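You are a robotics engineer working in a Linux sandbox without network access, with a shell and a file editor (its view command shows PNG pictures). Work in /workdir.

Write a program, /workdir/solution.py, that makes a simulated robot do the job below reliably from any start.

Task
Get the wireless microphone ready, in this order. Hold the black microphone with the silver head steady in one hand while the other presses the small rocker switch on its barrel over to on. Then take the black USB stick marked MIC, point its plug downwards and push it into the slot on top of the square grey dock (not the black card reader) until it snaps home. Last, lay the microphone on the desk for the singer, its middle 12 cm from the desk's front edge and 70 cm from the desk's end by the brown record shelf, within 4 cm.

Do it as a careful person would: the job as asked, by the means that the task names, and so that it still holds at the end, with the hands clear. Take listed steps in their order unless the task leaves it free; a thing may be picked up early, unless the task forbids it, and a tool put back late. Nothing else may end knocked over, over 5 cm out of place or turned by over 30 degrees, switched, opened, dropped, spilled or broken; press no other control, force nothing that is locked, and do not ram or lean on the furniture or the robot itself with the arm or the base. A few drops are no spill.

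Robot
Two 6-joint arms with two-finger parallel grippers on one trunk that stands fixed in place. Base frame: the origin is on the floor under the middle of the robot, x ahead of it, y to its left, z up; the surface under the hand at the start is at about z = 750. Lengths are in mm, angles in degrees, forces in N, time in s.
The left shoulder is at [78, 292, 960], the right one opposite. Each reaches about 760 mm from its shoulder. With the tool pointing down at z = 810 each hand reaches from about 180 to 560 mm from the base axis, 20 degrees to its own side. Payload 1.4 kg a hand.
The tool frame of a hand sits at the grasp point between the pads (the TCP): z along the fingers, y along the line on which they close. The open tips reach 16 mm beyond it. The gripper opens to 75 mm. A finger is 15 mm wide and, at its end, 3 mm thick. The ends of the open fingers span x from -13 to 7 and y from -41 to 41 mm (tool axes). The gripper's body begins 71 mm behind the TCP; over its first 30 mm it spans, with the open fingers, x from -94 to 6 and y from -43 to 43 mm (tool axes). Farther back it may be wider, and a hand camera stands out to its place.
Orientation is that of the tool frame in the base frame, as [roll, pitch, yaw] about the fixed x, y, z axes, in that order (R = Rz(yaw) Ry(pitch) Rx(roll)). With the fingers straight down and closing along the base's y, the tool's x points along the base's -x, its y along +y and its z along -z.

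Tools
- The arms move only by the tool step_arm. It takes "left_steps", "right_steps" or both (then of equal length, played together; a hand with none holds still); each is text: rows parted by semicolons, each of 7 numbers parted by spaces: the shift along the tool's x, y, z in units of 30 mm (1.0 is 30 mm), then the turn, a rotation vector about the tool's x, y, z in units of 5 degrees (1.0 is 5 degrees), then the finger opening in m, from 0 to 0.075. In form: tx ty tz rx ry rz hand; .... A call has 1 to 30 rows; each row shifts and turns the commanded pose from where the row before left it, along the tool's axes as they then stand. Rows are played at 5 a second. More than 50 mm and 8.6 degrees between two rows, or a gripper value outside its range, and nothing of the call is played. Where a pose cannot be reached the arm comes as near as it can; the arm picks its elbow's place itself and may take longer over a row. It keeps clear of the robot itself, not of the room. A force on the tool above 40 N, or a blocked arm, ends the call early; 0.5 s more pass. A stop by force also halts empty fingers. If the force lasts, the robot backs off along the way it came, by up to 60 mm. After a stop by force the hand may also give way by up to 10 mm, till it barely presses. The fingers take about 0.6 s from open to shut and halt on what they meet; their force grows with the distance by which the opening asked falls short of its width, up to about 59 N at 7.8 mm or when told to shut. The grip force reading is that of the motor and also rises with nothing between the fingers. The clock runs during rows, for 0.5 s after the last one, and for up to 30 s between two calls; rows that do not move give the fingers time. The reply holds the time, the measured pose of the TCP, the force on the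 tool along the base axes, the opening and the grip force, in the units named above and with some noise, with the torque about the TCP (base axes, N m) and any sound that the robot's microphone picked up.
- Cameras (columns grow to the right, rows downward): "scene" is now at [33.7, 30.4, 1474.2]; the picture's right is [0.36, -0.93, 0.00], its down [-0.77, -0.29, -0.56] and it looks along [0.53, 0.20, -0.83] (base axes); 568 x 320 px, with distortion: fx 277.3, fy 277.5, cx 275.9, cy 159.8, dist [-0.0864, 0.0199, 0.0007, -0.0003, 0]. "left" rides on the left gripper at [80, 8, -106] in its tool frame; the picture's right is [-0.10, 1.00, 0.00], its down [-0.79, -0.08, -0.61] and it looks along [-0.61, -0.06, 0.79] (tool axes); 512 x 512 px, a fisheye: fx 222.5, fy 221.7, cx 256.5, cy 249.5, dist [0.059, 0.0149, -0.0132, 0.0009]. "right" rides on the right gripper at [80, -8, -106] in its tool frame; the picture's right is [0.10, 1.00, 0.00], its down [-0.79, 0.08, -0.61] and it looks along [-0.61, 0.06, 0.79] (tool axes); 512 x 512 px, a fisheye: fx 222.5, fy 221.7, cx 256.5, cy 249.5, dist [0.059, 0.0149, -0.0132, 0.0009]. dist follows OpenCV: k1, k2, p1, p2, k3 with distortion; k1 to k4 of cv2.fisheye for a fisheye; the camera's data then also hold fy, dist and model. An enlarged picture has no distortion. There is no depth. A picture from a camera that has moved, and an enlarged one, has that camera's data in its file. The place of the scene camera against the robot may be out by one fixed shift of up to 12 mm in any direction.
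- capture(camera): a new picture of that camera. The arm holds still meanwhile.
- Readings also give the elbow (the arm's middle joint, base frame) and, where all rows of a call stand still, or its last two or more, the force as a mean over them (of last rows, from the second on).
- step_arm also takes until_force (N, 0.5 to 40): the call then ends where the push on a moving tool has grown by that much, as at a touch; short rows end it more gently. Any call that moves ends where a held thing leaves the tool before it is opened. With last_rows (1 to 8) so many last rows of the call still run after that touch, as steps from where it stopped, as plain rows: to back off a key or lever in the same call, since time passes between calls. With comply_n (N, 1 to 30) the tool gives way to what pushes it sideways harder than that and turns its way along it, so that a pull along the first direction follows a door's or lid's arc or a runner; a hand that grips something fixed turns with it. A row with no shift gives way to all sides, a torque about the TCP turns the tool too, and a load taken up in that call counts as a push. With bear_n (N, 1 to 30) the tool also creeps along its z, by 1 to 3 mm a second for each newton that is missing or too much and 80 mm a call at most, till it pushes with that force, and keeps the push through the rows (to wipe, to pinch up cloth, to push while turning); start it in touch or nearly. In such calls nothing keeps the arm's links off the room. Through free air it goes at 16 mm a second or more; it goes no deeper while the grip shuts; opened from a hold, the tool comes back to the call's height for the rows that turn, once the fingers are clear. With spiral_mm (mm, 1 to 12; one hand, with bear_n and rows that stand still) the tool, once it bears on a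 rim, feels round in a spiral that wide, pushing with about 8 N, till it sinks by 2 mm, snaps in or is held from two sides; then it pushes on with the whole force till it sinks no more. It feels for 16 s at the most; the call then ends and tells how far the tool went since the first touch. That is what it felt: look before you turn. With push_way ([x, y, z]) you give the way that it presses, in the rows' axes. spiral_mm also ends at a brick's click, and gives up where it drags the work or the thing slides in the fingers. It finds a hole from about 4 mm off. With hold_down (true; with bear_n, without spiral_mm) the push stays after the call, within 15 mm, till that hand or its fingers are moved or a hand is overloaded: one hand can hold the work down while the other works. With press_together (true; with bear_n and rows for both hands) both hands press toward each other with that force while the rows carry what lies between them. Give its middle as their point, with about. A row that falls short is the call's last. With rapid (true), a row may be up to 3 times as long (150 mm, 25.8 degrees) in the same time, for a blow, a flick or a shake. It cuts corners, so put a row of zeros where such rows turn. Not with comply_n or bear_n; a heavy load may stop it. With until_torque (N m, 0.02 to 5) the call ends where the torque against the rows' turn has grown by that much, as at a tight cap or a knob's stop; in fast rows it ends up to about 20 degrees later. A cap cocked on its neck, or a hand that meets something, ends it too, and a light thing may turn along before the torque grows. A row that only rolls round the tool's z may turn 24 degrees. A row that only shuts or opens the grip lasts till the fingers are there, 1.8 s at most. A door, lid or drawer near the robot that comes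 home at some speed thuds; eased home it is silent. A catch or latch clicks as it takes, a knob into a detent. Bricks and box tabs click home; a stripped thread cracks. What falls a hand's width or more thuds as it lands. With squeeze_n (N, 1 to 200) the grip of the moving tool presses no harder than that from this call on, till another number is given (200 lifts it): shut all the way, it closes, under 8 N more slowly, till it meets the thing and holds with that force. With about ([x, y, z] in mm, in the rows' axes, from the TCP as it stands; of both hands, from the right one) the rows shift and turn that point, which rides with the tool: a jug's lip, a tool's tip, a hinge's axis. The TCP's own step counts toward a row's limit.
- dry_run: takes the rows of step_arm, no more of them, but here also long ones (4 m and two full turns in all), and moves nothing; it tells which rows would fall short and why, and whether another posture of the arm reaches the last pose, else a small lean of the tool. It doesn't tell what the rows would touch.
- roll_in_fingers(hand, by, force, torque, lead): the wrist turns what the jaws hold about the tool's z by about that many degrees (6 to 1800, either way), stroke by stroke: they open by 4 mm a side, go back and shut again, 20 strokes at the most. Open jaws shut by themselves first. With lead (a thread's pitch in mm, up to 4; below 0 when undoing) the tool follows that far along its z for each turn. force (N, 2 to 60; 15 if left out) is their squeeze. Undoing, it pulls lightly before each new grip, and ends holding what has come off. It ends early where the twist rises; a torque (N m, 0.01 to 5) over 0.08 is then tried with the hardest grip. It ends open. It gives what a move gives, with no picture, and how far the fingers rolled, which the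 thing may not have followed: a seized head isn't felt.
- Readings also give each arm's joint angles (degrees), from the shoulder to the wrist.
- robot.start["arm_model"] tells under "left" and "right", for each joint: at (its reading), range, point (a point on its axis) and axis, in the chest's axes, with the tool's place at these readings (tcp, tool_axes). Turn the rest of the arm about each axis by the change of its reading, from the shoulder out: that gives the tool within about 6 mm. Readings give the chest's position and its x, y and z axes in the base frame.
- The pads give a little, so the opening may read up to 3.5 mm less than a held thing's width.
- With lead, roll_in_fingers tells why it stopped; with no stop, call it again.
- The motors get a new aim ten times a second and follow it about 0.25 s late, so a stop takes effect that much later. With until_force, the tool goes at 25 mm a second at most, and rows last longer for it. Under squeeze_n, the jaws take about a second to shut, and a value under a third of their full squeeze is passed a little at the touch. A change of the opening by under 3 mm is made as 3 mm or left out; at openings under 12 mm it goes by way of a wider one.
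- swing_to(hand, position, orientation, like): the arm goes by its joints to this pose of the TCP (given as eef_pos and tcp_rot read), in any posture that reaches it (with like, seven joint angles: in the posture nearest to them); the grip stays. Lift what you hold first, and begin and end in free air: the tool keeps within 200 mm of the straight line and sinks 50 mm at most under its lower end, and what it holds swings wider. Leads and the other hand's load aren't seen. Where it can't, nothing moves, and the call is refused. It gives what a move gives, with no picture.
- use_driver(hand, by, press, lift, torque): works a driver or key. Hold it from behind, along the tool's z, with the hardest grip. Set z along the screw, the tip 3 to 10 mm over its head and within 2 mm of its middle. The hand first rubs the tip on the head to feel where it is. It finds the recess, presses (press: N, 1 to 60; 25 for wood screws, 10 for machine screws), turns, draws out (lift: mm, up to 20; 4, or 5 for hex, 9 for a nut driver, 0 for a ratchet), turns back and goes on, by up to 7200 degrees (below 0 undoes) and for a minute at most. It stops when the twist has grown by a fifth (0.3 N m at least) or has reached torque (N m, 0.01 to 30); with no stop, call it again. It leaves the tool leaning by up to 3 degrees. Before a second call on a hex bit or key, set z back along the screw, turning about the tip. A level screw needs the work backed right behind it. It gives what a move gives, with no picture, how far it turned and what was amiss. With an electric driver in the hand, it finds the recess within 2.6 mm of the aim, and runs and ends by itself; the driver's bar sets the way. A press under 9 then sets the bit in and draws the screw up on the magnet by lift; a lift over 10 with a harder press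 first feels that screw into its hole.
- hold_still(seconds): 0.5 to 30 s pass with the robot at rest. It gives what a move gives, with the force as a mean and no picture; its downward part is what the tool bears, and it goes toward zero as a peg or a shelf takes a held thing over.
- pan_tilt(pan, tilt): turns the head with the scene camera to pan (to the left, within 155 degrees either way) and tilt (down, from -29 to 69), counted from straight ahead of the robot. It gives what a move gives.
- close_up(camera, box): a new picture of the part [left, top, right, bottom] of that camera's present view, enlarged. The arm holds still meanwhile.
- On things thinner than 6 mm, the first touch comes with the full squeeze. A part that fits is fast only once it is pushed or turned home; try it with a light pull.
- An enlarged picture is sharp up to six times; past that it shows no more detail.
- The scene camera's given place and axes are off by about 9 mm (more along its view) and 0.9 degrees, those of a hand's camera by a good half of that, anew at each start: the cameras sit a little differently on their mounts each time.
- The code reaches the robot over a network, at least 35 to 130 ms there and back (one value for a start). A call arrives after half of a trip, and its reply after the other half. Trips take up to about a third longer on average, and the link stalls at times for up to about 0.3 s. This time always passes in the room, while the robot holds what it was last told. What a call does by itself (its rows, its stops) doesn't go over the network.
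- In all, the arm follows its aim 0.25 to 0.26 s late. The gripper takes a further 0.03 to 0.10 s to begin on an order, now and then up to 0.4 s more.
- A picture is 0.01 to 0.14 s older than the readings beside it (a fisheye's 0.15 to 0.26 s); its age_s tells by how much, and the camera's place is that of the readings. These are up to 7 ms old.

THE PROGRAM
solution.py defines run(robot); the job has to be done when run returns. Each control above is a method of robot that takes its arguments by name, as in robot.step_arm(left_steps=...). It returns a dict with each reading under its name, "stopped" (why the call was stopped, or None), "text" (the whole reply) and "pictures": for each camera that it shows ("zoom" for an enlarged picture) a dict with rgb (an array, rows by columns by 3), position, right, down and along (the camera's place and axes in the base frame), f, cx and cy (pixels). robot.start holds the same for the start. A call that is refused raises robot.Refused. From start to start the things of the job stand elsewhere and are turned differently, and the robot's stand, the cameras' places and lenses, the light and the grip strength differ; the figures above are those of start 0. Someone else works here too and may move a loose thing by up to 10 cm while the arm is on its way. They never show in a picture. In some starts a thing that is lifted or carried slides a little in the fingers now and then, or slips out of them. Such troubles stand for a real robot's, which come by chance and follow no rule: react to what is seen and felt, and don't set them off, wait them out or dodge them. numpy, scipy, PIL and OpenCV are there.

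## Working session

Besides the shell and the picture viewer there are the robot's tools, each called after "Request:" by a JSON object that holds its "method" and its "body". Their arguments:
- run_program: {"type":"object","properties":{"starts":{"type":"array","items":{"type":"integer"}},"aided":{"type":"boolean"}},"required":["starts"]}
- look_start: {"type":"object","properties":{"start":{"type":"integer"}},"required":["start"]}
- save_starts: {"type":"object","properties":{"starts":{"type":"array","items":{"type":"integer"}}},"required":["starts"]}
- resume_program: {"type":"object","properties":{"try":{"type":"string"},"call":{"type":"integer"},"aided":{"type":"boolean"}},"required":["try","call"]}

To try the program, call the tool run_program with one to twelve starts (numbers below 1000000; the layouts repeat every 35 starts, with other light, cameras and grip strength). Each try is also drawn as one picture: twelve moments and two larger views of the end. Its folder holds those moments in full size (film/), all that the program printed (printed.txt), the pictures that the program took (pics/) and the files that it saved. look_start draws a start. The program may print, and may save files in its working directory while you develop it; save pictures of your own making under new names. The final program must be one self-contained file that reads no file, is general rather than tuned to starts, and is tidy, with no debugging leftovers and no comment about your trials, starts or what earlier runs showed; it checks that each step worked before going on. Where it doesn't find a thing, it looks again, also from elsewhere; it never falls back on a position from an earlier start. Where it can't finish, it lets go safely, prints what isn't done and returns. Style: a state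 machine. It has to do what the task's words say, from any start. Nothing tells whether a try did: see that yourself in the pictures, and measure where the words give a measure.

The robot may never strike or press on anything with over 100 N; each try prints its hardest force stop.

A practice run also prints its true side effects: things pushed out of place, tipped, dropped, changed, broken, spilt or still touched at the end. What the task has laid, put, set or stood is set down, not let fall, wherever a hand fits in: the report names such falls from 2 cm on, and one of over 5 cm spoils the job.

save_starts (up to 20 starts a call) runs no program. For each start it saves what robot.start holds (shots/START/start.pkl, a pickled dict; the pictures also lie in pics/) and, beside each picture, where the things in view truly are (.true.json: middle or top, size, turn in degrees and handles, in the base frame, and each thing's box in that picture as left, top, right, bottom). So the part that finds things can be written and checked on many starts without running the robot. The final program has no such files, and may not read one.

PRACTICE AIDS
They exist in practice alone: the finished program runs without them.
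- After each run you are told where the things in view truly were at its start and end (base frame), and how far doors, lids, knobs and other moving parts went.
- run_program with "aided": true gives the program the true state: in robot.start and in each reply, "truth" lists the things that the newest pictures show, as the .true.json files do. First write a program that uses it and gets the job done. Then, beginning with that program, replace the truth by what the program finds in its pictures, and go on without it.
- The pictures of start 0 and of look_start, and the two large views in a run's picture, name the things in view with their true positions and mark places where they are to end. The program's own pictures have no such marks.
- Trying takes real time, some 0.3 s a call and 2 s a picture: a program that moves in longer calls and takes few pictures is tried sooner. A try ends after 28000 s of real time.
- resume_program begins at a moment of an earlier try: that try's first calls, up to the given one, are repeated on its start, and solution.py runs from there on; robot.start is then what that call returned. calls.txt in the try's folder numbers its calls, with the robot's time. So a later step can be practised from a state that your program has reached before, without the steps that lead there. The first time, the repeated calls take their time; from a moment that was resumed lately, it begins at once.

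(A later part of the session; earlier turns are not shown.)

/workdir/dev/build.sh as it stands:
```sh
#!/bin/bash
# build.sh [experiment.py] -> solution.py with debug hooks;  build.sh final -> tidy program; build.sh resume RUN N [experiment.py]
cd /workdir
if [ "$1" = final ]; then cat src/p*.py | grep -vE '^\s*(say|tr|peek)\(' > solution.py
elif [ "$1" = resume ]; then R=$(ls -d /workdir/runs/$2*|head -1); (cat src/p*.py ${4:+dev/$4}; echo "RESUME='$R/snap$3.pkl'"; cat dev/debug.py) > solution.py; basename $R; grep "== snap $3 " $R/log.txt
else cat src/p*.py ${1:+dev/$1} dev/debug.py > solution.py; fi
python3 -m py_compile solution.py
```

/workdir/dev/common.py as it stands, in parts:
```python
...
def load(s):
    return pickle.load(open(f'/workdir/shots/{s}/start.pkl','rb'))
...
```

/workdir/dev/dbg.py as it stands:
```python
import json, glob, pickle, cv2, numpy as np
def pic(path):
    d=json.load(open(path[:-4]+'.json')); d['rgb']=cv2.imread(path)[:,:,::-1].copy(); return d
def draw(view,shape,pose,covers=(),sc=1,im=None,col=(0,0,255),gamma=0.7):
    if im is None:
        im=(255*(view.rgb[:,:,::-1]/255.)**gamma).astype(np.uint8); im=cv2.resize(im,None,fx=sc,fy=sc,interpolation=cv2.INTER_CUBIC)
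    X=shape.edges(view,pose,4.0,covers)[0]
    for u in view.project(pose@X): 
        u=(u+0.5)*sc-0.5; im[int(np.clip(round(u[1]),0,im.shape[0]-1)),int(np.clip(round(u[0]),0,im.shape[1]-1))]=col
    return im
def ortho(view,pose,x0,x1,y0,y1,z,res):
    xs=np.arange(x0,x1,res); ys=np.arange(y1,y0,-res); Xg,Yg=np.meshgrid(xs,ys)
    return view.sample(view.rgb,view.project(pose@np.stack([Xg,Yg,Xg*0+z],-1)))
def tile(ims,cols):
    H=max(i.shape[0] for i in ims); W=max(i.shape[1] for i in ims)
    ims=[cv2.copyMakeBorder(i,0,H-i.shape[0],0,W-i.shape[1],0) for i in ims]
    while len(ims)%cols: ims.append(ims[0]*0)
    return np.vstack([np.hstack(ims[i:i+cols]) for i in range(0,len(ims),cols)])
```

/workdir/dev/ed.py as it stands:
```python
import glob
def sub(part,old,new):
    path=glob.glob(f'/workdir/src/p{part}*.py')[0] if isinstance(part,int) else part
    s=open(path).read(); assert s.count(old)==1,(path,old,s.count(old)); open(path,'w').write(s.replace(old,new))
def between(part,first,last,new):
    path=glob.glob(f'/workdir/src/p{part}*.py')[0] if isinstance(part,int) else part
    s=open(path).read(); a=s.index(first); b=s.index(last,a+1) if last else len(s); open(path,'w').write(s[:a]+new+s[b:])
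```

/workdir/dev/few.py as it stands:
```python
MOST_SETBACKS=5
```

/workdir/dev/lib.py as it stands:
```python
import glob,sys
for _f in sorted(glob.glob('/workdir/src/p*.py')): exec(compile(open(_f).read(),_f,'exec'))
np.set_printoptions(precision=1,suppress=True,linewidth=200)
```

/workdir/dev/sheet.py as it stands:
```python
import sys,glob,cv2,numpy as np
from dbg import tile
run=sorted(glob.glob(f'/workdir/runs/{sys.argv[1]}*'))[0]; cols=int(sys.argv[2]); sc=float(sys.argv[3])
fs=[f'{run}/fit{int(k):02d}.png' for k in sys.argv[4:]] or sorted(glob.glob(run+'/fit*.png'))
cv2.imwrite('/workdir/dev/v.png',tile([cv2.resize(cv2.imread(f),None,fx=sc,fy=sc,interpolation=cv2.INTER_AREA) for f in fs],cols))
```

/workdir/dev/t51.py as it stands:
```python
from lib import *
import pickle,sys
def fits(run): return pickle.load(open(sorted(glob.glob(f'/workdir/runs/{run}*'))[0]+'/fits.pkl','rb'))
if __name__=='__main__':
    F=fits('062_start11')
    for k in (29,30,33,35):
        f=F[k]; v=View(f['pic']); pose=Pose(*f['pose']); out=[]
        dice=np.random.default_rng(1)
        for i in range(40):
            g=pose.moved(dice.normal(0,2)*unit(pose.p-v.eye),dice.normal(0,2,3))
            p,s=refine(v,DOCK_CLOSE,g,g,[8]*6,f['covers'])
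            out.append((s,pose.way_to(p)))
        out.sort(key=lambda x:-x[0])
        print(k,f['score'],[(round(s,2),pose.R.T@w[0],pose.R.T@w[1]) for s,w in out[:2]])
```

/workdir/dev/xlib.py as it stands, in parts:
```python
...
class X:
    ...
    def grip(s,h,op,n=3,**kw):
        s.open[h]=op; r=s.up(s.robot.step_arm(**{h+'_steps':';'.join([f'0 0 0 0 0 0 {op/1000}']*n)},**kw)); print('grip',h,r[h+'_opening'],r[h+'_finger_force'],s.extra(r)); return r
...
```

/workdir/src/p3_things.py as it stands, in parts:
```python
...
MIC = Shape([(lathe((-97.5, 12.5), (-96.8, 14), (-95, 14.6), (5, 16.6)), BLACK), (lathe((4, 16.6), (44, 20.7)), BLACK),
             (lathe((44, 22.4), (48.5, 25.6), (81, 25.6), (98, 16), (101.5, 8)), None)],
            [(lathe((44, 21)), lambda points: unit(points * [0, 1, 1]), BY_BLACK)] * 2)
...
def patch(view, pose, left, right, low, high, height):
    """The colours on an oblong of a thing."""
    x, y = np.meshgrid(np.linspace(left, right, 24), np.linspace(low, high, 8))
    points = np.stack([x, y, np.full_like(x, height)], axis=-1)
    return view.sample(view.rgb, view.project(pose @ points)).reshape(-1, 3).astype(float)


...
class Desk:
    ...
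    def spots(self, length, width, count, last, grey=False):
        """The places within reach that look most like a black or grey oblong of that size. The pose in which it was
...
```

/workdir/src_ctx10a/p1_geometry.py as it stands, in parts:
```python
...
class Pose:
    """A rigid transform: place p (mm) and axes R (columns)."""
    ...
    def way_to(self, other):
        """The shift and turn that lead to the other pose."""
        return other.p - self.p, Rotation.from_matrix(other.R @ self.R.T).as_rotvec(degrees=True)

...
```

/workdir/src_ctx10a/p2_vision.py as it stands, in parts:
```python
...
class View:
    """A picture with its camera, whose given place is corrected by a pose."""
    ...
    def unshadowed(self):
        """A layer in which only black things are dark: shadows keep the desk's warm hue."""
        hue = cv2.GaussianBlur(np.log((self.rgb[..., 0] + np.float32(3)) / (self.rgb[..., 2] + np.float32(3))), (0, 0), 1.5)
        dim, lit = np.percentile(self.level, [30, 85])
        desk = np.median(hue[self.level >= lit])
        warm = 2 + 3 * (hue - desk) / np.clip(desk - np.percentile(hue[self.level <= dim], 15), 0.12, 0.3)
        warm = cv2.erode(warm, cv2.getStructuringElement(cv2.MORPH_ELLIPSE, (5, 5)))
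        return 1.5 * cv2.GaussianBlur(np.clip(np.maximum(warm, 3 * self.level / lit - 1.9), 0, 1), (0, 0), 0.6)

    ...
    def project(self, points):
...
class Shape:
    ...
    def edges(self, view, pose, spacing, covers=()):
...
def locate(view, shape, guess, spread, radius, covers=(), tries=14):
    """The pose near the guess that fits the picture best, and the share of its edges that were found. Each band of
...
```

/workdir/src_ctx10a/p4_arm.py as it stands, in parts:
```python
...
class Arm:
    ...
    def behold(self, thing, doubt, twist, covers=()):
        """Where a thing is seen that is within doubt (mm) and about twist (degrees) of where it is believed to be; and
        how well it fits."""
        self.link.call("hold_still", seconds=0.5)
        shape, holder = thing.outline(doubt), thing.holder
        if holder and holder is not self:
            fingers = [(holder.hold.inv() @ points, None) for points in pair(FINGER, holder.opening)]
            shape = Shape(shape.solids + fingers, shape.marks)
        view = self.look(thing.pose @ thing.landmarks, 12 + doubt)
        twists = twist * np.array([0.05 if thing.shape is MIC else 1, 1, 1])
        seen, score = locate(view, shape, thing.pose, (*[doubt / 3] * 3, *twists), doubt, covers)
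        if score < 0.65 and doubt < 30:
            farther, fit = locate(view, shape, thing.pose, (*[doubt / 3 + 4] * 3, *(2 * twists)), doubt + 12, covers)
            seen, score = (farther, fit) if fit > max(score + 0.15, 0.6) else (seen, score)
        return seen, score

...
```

```bash
cd /workdir/dev && cat > /tmp/ed1.py <<'E'
from ed import *
sub(4,'''        twists = twist * np.array([0.05 if thing.shape is MIC else 1, 1, 1])
        seen, score = locate(view, shape, thing.pose, (*[doubt / 3] * 3, *twists), doubt, covers)
        if score < 0.65 and doubt < 30:
            farther, fit = locate(view, shape, thing.pose, (*[doubt / 3 + 4] * 3, *(2 * twists)), doubt + 12, covers)
''','''        axes = np.array([0.05 if thing.shape is MIC else 1, 1, 1])
        seen, score = locate(view, shape, thing.pose, (*[doubt / 3] * 3, *(twist * axes)), doubt, covers)
        if score < 0.65 and doubt < 30:
            wider = 2 * twist + (0 if thing.holder else 2)
            farther, fit = locate(view, shape, thing.pose, (*[doubt / 3 + 4] * 3, *(wider * axes)), doubt + 12, covers)
''')
E
PYTHONPATH=. python3 /tmp/ed1.py; cd ..; dev/build.sh resume 062_start11 11; grep -nE "^(==|!!|#|   fit|   T)" runs/062_start6/log.txt | grep -B9 -A3 '!!' | cut -c1-170
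```

```text
062_start11
== snap 11 enter_slot call 153 t 266.9
252:== snap 18 survey call 197 t 342.8
254:# find microphone [ 271. -424.  750.] 0.62 (array([ 325.5, -389.2,  771.5]), -132, 0)
255:# find microphone [508. 158. 750.] 0.87 (array([502. , 141.8, 771.5]), -70, 0)
256:# goal [349.7 -43.1 750. ]
257:== snap 19 check_place call 202 t 345.1
258:# miss [-152.3 -184.9   -0. ]
259:== snap 20 take_mic call 202 t 345.1
260:# mic grips [(np.float64(25.511106799350728), 45), (np.float64(38.59646317513675), 30), (np.float64(25.264545283765944), 15), (np.float64(11.486589323755906), 0)]
262:   fit 51 mic 0.41 [ -2.9 -16.7  -2.9] [-0.1 -0.1 -0.9]
263:!! take_mic: the left hand does not see the microphone where it should be
264:== snap 21 recover call 205 t 355.0
268:== snap 22 survey call 208 t 364.8
270:# find microphone [ 271. -424.  750.] 0.62 (array([ 325.5, -389.2,  771.5]), -132, 0)
271:# find microphone [508. 158. 750.] 0.87 (array([502. , 141.7, 771.5]), -70, 0)
272:# goal [349.7 -43.1 750. ]
273:== snap 23 check_place call 213 t 367.1
274:# miss [-152.3 -184.8   -0. ]
275:== snap 24 take_mic call 213 t 367.1
276:# mic grips [(np.float64(25.52164765905445), 45), (np.float64(38.57479821032949), 30), (np.float64(25.24718681645848), 15), (np.float64(11.472963915763591), 0)]
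278:   fit 52 mic 0.98 [ -5.8 -15.5   2.4] [-0.9 -0.4 -1.3]
280:   fit 53 mic 0.00 [0. 0. 0.] [ 0. -0. -0.]
281:   fit 54 mic 0.00 [0. 0. 0.] [-0. -0.  0.]
282:!! take_mic: the left hand does not see the microphone where it should be
283:== snap 25 recover call 219 t 381.6
287:== snap 26 survey call 222 t 392.1
289:# find microphone [ 271. -424.  750.] 0.62 (array([ 325.5, -389.3,  771.5]), -132, 0)
```

Request:
{"method": "resume_program", "body": {"try": "062_start11", "call": 153, "aided": true}}

```text
start 11: the program ran to its end; ended at 594 s after 220 calls; force stops 0; side effects: none; picture: runs/063_start11/film.png
truly, at the start (base frame, mm): wireless microphone middle [487.0, 137.0, 772.0], turned -135.0 degrees; microphone switch middle [481.0, 159.0, 787.0], turned to -10.0 degrees (shut -10.0, open 10.0); usb dock middle [522.0, -14.0, 780.0], turned -130.0 degrees; pitch wheel middle [347.0, -368.0, 790.0], turned to -0.0 degrees (shut -40.0, open 40.0); octave down button middle [390.0, -409.0, 807.0], slid to -0.0 (shut 0.0, open 2.0); modulation wheel middle [326.0, -389.0, 790.0], turned to -0.0 degrees (shut 0.0, open 80.0); octave up button middle [369.0, -431.0, 807.0], slid to -0.0 (shut 0.0, open 2.0); volume slider middle [303.0, -412.0, 813.0], slid to 22.0 (shut 0.0, open 44.0); midi keyboard power switch middle [347.0, -454.0, 808.0], turned to 10.0 degrees (shut -10.0, open 10.0); usb stick middle [526.0, -316.0, 754.0], turned -73.0 degrees; usb stick middle [510.0, -204.0, 754.0], turned -65.0 degrees; first octave c key middle [287.0, -442.0, 799.0], turned to -0.0 degrees (shut 0.0, open 3.0); usb stick middle [546.0, -270.0, 754.0], turned -35.0 degrees; usb stick middle [550.0, -224.0, 754.0], turned -57.0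 degrees; first octave c sharp key middle [302.0, -473.0, 804.0], turned to -0.0 degrees (shut 0.0, open 3.0); first octave d key middle [270.0, -462.0, 799.0], turned to -0.0 degrees (shut 0.0, open 3.0)
truly, at the end (base frame, mm): wireless microphone middle [494.0, 150.0, 772.0], turned -136.0 degrees; usb dock middle [545.0, 13.0, 764.0], turned -133.0 degrees; first octave f sharp key middle [253.0, -524.0, 804.0], turned to -0.0 degrees (shut 0.0, open 3.0); first octave g sharp key middle [234.0, -544.0, 804.0], turned to -0.0 degrees (shut 0.0, open 3.0); first octave f key middle [236.0, -493.0, 799.0], turned to -0.0 degrees (shut 0.0, open 3.0); first octave g key middle [220.0, -512.0, 799.0], turned to -0.0 degrees (shut 0.0, open 3.0); first octave d sharp key middle [282.0, -494.0, 804.0], turned to -0.0 degrees (shut 0.0, open 3.0); first octave e key middle [251.0, -480.0, 799.0], turned to -0.0 degrees (shut 0.0, open 3.0); first octave a key middle [202.0, -531.0, 799.0], turned to -0.0 degrees (shut 0.0, open 3.0); first octave a sharp key middle [215.0, -564.0, 804.0], turned to -0.0 degrees (shut 0.0, open 3.0); first octave d key middle [270.0, -462.0, 799.0], turned to -0.0 degrees (shut 0.0, open 3.0); first octave c sharp key middle [302.0, -473.0, 804.0], turned to -0.0 degrees (shut 0.0, open 3.0); first octave b key middle [183.0, -548.0, 799.0], turned to -0.0 degrees (shut 0.0, open 3.0); first octave c key middle [287.0, -442.0, 799.0], turned to -0.0 degrees (shut 0.0, open 3.0); volume slider middle [303.0, -412.0, 813.0], slid to 22.0 (shut 0.0, open 44.0); second octave c key middle [171.0, -563.0, 799.0], turned to -0.0 degrees (shut 0.0, open 3.0)
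truly, parts that move: microphone switch turns from -10 (shut) to 10 (open) degrees: -10 at the start, -10 to 10 on the way, 10 at the end; pitch wheel turns from -40 (shut) to 40 (open) degrees: -0 at the start, -0 to -0 on the way, -0 at the end; octave down button slides from 0 (shut) to 2 (open) mm: -0 at the start, -0 to -0 on the way, -0 at the end; modulation wheel turns from 0 (shut) to 80 (open) degrees: -0 at the start, -0 to -0 on the way, -0 at the end; octave up button slides from 0 (shut) to 2 (open) mm: -0 at the start, -0 to -0 on the way, -0 at the end; volume slider slides from 0 (shut) to 44 (open) mm: 22 at the start, 22 to 22 on the way, 22 at the end; midi keyboard power switch turns from -10 (shut) to 10 (open) degrees: 10 at the start, 10 to 10 on the way, 10 at the end; first octave c key turns from 0 (shut) to 3 (open) degrees: -0 at the start, -0 to -0 on the way, -0 at the end
enter_slot: the right arm cannot reach that far
enter_slot: the right hand does not see the dock where it should be
aim_stick: the right arm cannot reach that far
aim_stick: the right arm cannot reach that far
aim_stick: the right arm cannot reach that far
aim_stick: the right arm cannot reach that far
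aim_stick: the right hand does not see the MIC stick where it should be
aim_stick: the right arm cannot reach that far
aim_stick: the right hand does not see the MIC stick where it should be
aim_stick: the right arm cannot reach that far
aim_stick: the right arm cannot reach that far
aim_stick: the right arm cannot reach that far
aim_stick: the right hand does not see the MIC stick where it should be
done: switch the microphone on
NOT done: plug the MIC stick into the dock
NOT done: lay the microphone at the singer's place
```

```bash
cd /workdir/dev && python3 sheet.py 062_start6 3 0.7 51 52 53 55 56
```

```text
(no output)
```

View /workdir/dev/v.png

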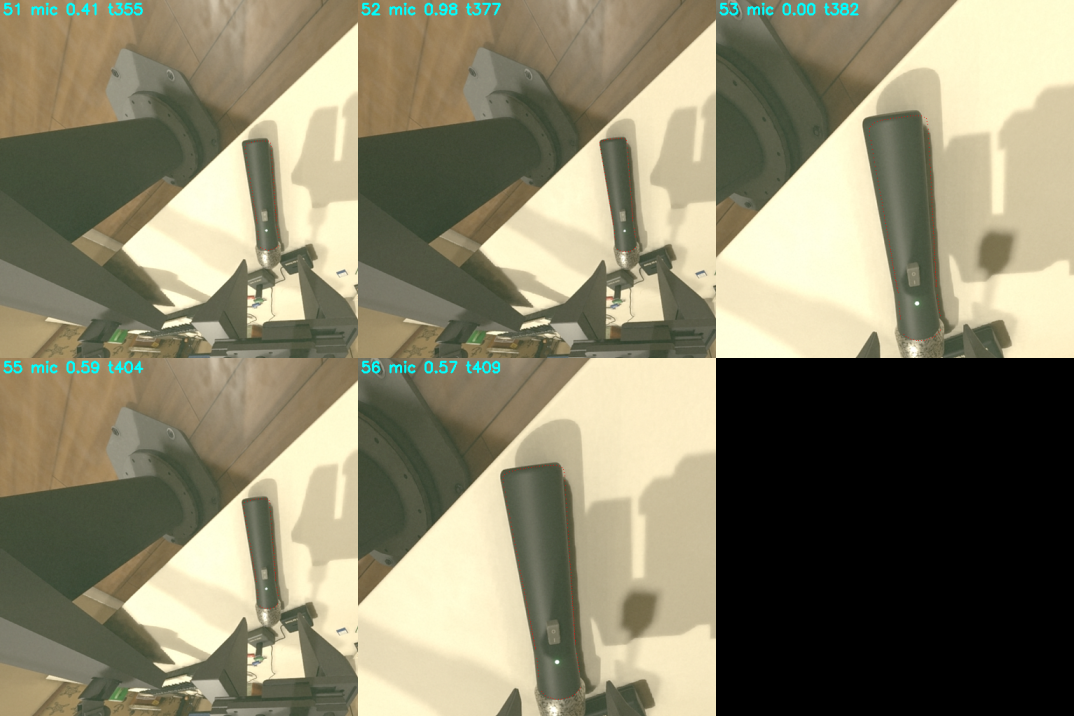

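```bash
cd /workdir/dev && cat > t52.py <<'E'
from t51 import *
import os
def mics(runs=('052','055','060','062')):
    for r in runs:
        for d in sorted(glob.glob(f'/workdir/runs/{r}_*')):
            if not os.path.exists(d+'/fits.pkl'): continue
            for k,f in enumerate(pickle.load(open(d+'/fits.pkl','rb'))):
                if f['name']=='mic': yield os.path.basename(d),k,f
if __name__=='__main__':
    last=None
    for d,k,f in mics():
        v=View(f['pic']); pose=Pose(*f['pose'])
        hue=cv2.GaussianBlur(np.log((v.rgb[...,0]+np.float32(3))/(v.rgb[...,2]+np.float32(3))),(0,0),1.5)
        dim,lit=np.percentile(v.level,[30,85]); desk=np.median(hue[v.level>=lit]); sat=(v.rgb.max(axis=2)>=250).mean()
        ok=v.rgb.max(axis=2)<248; l2=np.percentile(v.level[ok],80); d2=np.median(hue[ok&(v.level>=l2)])
        b=patch(v,pose,-80,-35,-6,6,10); bh=np.median(np.log((b[:,0]+3)/(b[:,2]+3)))
        if f['score']<0.75 or sat>0.1: print(d,k,f'{f["score"]:.2f} sat {sat:.2f} desk {desk:.2f} unsat {d2:.2f} dark {np.percentile(hue[v.level<=dim],15):.2f} barrel {bh:.2f} lvl {np.median(b):.0f}')
E
python3 t52.py
```

```text
052_start10 3 0.72 sat 0.00 desk 0.39 unsat 0.39 dark 0.24 barrel 0.25 lvl 40
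052_start13 3 0.74 sat 0.00 desk 0.37 unsat 0.38 dark 0.23 barrel 0.22 lvl 45
052_start5 3 0.73 sat 0.00 desk 0.53 unsat 0.53 dark 0.40 barrel 0.40 lvl 37
052_start5 16 0.64 sat 0.00 desk 0.46 unsat 0.46 dark 0.24 barrel 0.20 lvl 30
052_start5 18 0.47 sat 0.00 desk 0.47 unsat 0.47 dark 0.25 barrel 0.21 lvl 23
052_start5 19 0.74 sat 0.00 desk 0.47 unsat 0.47 dark 0.25 barrel 0.21 lvl 23
052_start5 20 0.47 sat 0.00 desk 0.46 unsat 0.46 dark 0.24 barrel 0.20 lvl 26
052_start5 28 0.73 sat 0.00 desk 0.46 unsat 0.46 dark 0.25 barrel 0.20 lvl 24
052_start5 32 0.74 sat 0.00 desk 0.46 unsat 0.46 dark 0.24 barrel 0.20 lvl 27
052_start5 34 0.68 sat 0.00 desk 0.47 unsat 0.47 dark 0.25 barrel 0.20 lvl 24
055_start17 3 0.73 sat 0.00 desk 0.39 unsat 0.39 dark 0.25 barrel 0.24 lvl 41
055_start2 3 0.74 sat 0.00 desk 0.33 unsat 0.33 dark 0.19 barrel 0.19 lvl 40
055_start7 3 0.57 sat 0.27 desk 0.41 unsat 0.51 dark 0.32 barrel 0.32 lvl 50
055_start7 4 0.57 sat 0.27 desk 0.41 unsat 0.51 dark 0.32 barrel 0.32 lvl 50
055_start7 29 0.82 sat 0.13 desk 0.38 unsat 0.41 dark 0.16 barrel 0.12 lvl 34
060_start11 4 0.72 sat 0.00 desk 0.34 unsat 0.34 dark 0.18 barrel 0.18 lvl 43
060_start3 3 0.73 sat 0.00 desk 0.39 unsat 0.40 dark 0.25 barrel 0.25 lvl 34
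060_start6 4 0.71 sat 0.09 desk 0.32 unsat 0.34 dark 0.21 barrel 0.19 lvl 45
060_start7 3 0.75 sat 0.06 desk 0.49 unsat 0.50 dark 0.34 barrel 0.33 lvl 43
060_start7 4 0.85 sat 0.35 desk 0.31 unsat 0.41 dark 0.22 barrel 0.12 lvl 34
060_start7 29 0.68 sat 0.10 desk 0.34 unsat 0.41 dark 0.15 barrel 0.12 lvl 34
060_start7 85 0.96 sat 0.19 desk 0.45 unsat 0.49 dark 0.32 barrel 0.34 lvl 60
060_start7 86 0.39 sat 0.37 desk 0.39 unsat 0.49 dark 0.33 barrel 0.32 lvl 49
060_start7 87 0.42 sat 0.37 desk 0.39 unsat 0.49 dark 0.33 barrel 0.32 lvl 49
062_start18 5 0.87 sat 0.24 desk 0.41 unsat 0.47 dark 0.32 barrel 0.20 lvl 32
062_start19 3 0.72 sat 0.00 desk 0.39 unsat 0.39 dark 0.23 barrel 0.24 lvl 39
062_start20 3 0.75 sat 0.00 desk 0.36 unsat 0.36 dark 0.18 barrel 0.19 lvl 39
062_start6 3 0.71 sat 0.09 desk 0.32 unsat 0.34 dark 0.21 barrel 0.20 lvl 45
062_start6 51 0.41 sat 0.16 desk 0.25 unsat 0.36 dark 0.21 barrel 0.19 lvl 61
062_start6 53 0.00 sat 0.35 desk 0.20 unsat 0.33 dark 0.20 barrel 0.19 lvl 59
062_start6 54 0.00 sat 0.35 desk 0.20 unsat 0.33 dark 0.20 barrel 0.19 lvl 59
062_start6 55 0.59 sat 0.14 desk 0.27 unsat 0.36 dark 0.21 barrel 0.20 lvl 63
062_start6 56 0.57 sat 0.22 desk 0.28 unsat 0.33 dark 0.20 barrel 0.19 lvl 59
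062_start6 57 0.78 sat 0.22 desk 0.28 unsat 0.33 dark 0.20 barrel 0.19 lvl 64
```

```bash
cd /workdir && grep -nE "^(==|!!|#|   fit|   T)" runs/063_start11/log.txt | cut -c1-150 | head -64
```

```text
1:== snap 0 enter_slot call 153 t 266.9
2:# corners [1. 1. 0.] [ 1. -1.  0.]
4:   fit 0 stick 0.83 [ 0.   0.3 -0.4] [0.5 0.5 0.4]
5:   fit 1 dock 0.73 [ 0.3 -2.9 -1.2] [ 0.4  1.  -0.5]
6:# seen [-6.2 -5.1 11. ]
7:   T receiver [503, -13, 825] yaw -126.0 tilt 25
9:   fit 2 dock 0.71 [-0.7 -0.4 -0.7] [-0.2  0.2 -0.3]
10:# seen [-3.9 -4.5  6.8]
12:# plug [-2.5 -6.  -0.2] [-14.   13.9   0.2] [18.2 -7.4 -6.6]
13:   fit 3 dock 0.72 [ 0.5 -0.1 -0.9] [-0.2 -0.6  0. ]
14:# seen [-2.5 -6.   0.9]
15:   T dock [527, -15, 780] yaw -129.0 tilt 20
16:   T receiver [509, -16, 818] yaw -126.0 tilt 26
18:# plug [-4.  -0.5 -0.4] [-14.4  14.8   0.1] [18.1 -7.4 -5.3]
19:   fit 4 dock 0.66 [ 3.7 -1.9  1.7] [2.1 0.7 0. ]
20:# seen [-2.7 -4.8 -0.4]
21:   T dock [529, -20, 781] yaw -127.0 tilt 25
22:   T receiver [512, -26, 818] yaw -127.0 tilt 26
24:# plug [ 3.3  2.2 -1.9] [-13.9  14.1   0. ] [13.9 -4.  -7.2]
25:   fit 5 dock 0.30 [ 0.1 -5.8  4. ] [-0.2  0.1  0.2]
26:   fit 6 dock 0.60 [-0.8 -8.3  1.8] [ 9.6 -0.6  1.3]
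27:# seen [-2.4 -3.  -4.1]
28:   T dock [529, -24, 780] yaw -129.0 tilt 30
29:   T receiver [511, -43, 812] yaw -130.0 tilt 33
31:# plug [  9.8   3.7 -10. ] [-13.9  13.2  -0.2] [15.  11.2 -8.5]
32:   fit 7 dock 0.27 [-0.  -3.3 -3. ] [-0.4 -0.1  0.5]
33:   fit 8 dock 0.76 [ 2.3 -6.5 -6.7] [12.1  1.2  6.3]
34:# seen [ 5.1  0.9 -1.7]
35:== snap 1 withdraw_plug call 173 t 290.7
36:   T receiver [508, -47, 825] yaw -130.0 tilt 33
38:   fit 9 dock 0.81 [-0.2 -3.   0.1] [1.1 1.1 0.9]
39:== snap 2 enter_slot call 176 t 295.7
40:# corners [-1.  1.  0.] [-1. -1.  0.] [1. 1. 0.] [ 1. -1.  0.]
41:   T receiver [513, -40, 827] yaw -127.0 tilt 20
43:   fit 10 stick 0.87 [ 0.2 -0.3  0.1] [0.3 0.2 0. ]
44:   fit 11 dock 0.77 [ 1.5 -3.8 -0.2] [ 0.1 -0.1  0.2]
45:# seen [ 2.8 -6.4 10.8]
47:   fit 12 dock 0.78 [ 0.4  0.2 -1.8] [0.1 0.3 0.1]
48:# seen [ 2.2 -1.3 10.1]
49:   T receiver [517, -45, 813] yaw -127.0 tilt 20
51:# plug [ 7.9 -4.5 -1.9] [-13.7 -14.5  -0.3] [ 8.3 37.4  0.1]
52:   fit 13 dock 0.78 [-0.9  5.5 -2.6] [-0.1 -0.  -0. ]
53:# seen [11.   0.5 -0.3]
55:# plug [ 7.1  0.8 -1.7] [-13.8 -14.4  -0.2] [ 9.2 31.9  2.6]
56:   fit 14 dock 0.77 [ 2.4  2.7 -0.5] [-0.2  0.  -0.3]
57:# seen [10.4  1.2 -0.4]
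58:   T dock [536, -20, 779] yaw -130.0 tilt 29
59:   T receiver [526, -41, 814] yaw -127.0 tilt 20
61:# plug [ 4.9  1.7 -1.7] [-14.2 -14.8  -0.4] [ 6.8 28.9  3.1]
62:   fit 15 dock 0.77 [3.1 3.6 0.2] [-0.1 -0.  -0.4]
63:# seen [ 9.5  1.9 -0.8]
64:   T dock [543, -17, 779] yaw -130.0 tilt 29
65:   T receiver [534, -37, 814] yaw -127.0 tilt 19
67:# plug [ 2.   5.1 -3.2] [-13.6 -14.8  -0.4] [ 3.7 25.1  2.9]
68:   fit 16 dock 0.77 [7.  3.1 0.8] [-0.3  0.2 -0.4]
69:# seen [ 8.7  2.1 -1.2]
70:   T dock [550, -14, 779] yaw -130.0 tilt 29
71:   T receiver [541, -33, 814] yaw -127.0 tilt 19
73:# plug [ 2.2  6.8 -4.5] [-14.1 -15.2  -0.3] [-3.4 21.6  2.1]
74:   fit 17 dock 0.77 [7.5 1.  0.3] [-0.  -0.2 -0.3]
75:# seen [ 7.2  1.9 -1.5]
76:   T dock [558, -10, 779] yaw -131.0 tilt 29
77:   T receiver [551, -28, 814] yaw -128.0 tilt 19
79:# plug [-2.   5.7 -5.1] [-14.2 -15.2  -0.6] [-10.8  20.5   1.9]
```

```bash
cd /workdir/dev && cat > t53.py <<'E'
from t52 import *
def new(self):
    hue = cv2.GaussianBlur(np.log((self.rgb[..., 0] + np.float32(3)) / (self.rgb[..., 2] + np.float32(3))), (0, 0), 1.5)
    dim, lit = np.percentile(self.level, [30, 85])
    unclipped = self.rgb.max(axis=2) < 246
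    desk = np.median(hue[unclipped & (self.level >= np.percentile(self.level[unclipped], 85))])
    warm = 2 + 3 * (hue - desk) / np.clip(desk - np.percentile(hue[self.level <= dim], 15), 0.12, 0.3)
    warm = cv2.erode(warm, cv2.getStructuringElement(cv2.MORPH_ELLIPSE, (5, 5)))
    return 1.5 * cv2.GaussianBlur(np.clip(np.maximum(warm, 3 * self.level / lit - 1.9), 0, 1), (0, 0), 0.6)
from dbg import tile
ims=[]
for d,k,f in mics():
    if (f['pic']['rgb'].max(axis=2)>=246).mean()<0.08: continue
    v=View(f['pic']); v.layers=(v.level,new(v))
    p,s=locate(v,MIC,Pose(*f['guess']),f['spread'],f['radius'],f['covers'])
    print(d,k,f'{f["score"]:.2f} -> {s:.2f}',Pose(*f['pose']).way_to(p)[0])
    if (d,k) in (('062_start6',53),('060_start7',86),('055_start7',3),('062_start6',51)): ims+= [v.rgb[...,::-1],cv2.cvtColor((v.layers[1]*170).astype(np.uint8),8)]
cv2.imwrite('v.png',cv2.resize(tile(ims,4),None,fx=.55,fy=.55))
E
python3 t53.py
```

```text
055_start7 3 0.57 -> 0.90 [-1.1 -0.1  0.8]
055_start7 4 0.57 -> 0.88 [-1.1 -0.4  1. ]
055_start7 5 0.98 -> 0.98 [-0.1  2.6  2.3]
055_start7 29 0.82 -> 0.67 [-0.8 -0.2  1.2]
060_start6 3 0.97 -> 0.97 [-0.4  2.   1.3]
060_start6 4 0.71 -> 0.73 [-0.4  0.8  0.4]
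060_start7 2 0.98 -> 0.97 [-0.5  1.   0.3]
060_start7 3 0.75 -> 0.76 [-0.1  0.3  0.2]
060_start7 4 0.85 -> 0.72 [-5.2 -1.6  9.6]
060_start7 5 0.95 -> 0.82 [-0.2 -0.2  0.5]
060_start7 8 0.92 -> 0.76 [-0.5 -0.2  0.5]
060_start7 23 0.89 -> 0.75 [-0.8 -0.2  1. ]
060_start7 26 0.85 -> 0.75 [ 0.5  0.  -0.5]
060_start7 29 0.68 -> 0.69 [-1.2 -0.7  1.5]
060_start7 85 0.96 -> 0.98 [-0.   0.8  3.7]
060_start7 86 0.39 -> 0.84 [-0.3  6.2  6.1]
060_start7 87 0.42 -> 0.95 [1.3 3.4 8.9]
062_start18 5 0.87 -> 0.70 [-4.7 -1.7  6.5]
062_start6 2 0.96 -> 0.96 [-0.4  2.1  1.4]
062_start6 3 0.71 -> 0.74 [-0.4 -2.5 -3.3]
062_start6 51 0.41 -> 0.96 [-3.4  2.2  8.6]
062_start6 52 0.98 -> 0.98 [-0.   0.3  1. ]
062_start6 53 0.00 -> 0.93 [-3.2  0.2 -0.1]
062_start6 54 0.00 -> 0.97 [-3.2  0.3 -0.5]
062_start6 55 0.59 -> 0.97 [-2.3  1.8  6.9]
062_start6 56 0.57 -> 0.86 [-0.  -4.9 -1.3]
062_start6 57 0.78 -> 0.94 [-4.4 16.  11.4]
```

View /workdir/dev/v.png

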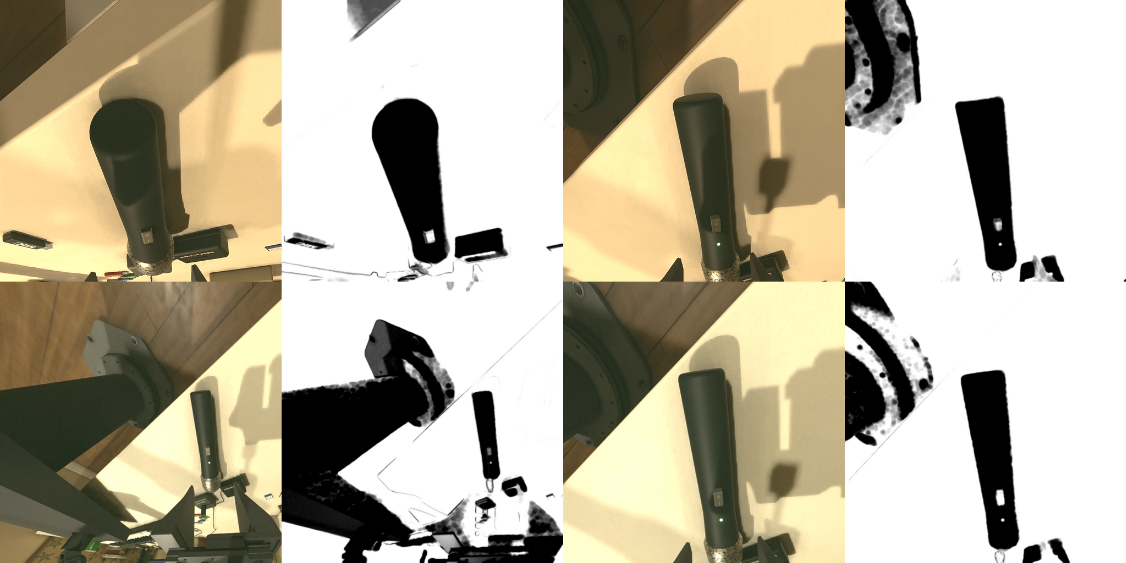

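```bash
cd /workdir/dev && sed -i 's/^from dbg import tile/from dbg import tile\nif __name__!="__main__": raise SystemExit/' t53.py && cat > t54.py <<'E'
from t52 import *
exec(open('t53.py').read().split('from dbg')[0].split('\n',1)[1])
from dbg import tile
ims=[]
for d,k,f in mics():
    if (d,k) not in (('060_start7',4),('060_start7',8),('062_start18',5)): continue
    v=View(f['pic']); old=v.layers[1]; v.layers=(v.level,new(v))
    p,s=locate(v,MIC,Pose(*f['guess']),f['spread'],f['radius'],f['covers'])
    im=v.rgb[...,::-1].copy()
    for q,c in ((Pose(*f['pose']),(0,0,255)),(p,(255,0,0))):
        for u in v.project(q@MIC.edges(v,q,4.0,f['covers'])[0]): cv2.circle(im,tuple(int(x) for x in u),1,c,-1)
    ims+= [im]+[cv2.cvtColor((l*170).astype(np.uint8),8) for l in (old,v.layers[1])]
cv2.imwrite('v.png',cv2.resize(tile(ims,3),None,fx=.65,fy=.65))
E
python3 t54.py
```

```text
(no output)
```

View /workdir/dev/v.png

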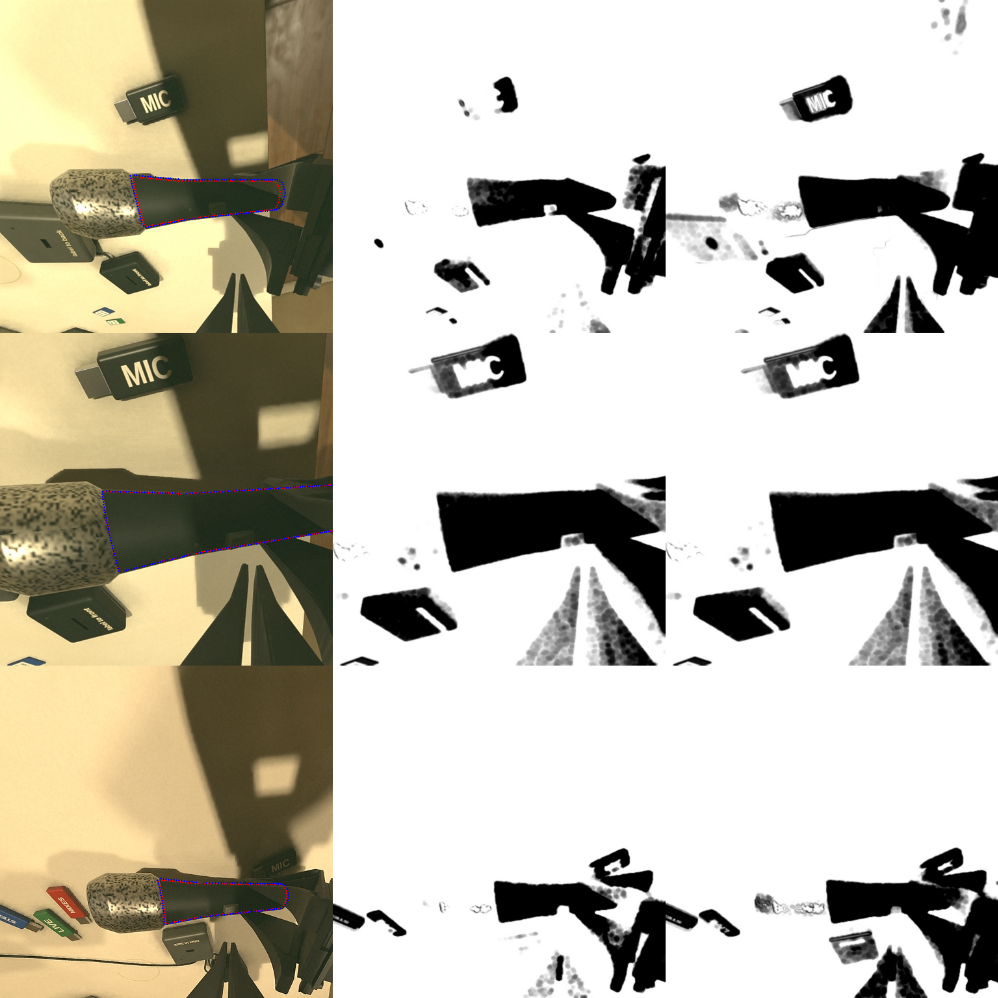

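```bash
cd /workdir/dev && cat > /tmp/ed1.py <<'E'
from ed import *
sub(2,'''        desk = np.median(hue[self.level >= lit])
''','''        unclipped = self.rgb.max(axis=2) <= max(245, np.percentile(self.rgb.max(axis=2), 20))
        desk = np.median(hue[unclipped & (self.level >= np.percentile(self.level[unclipped], 85))])
''')
E
PYTHONPATH=. python3 /tmp/ed1.py; cd ..
dev/build.sh few.py
```

```text
(no output)
```

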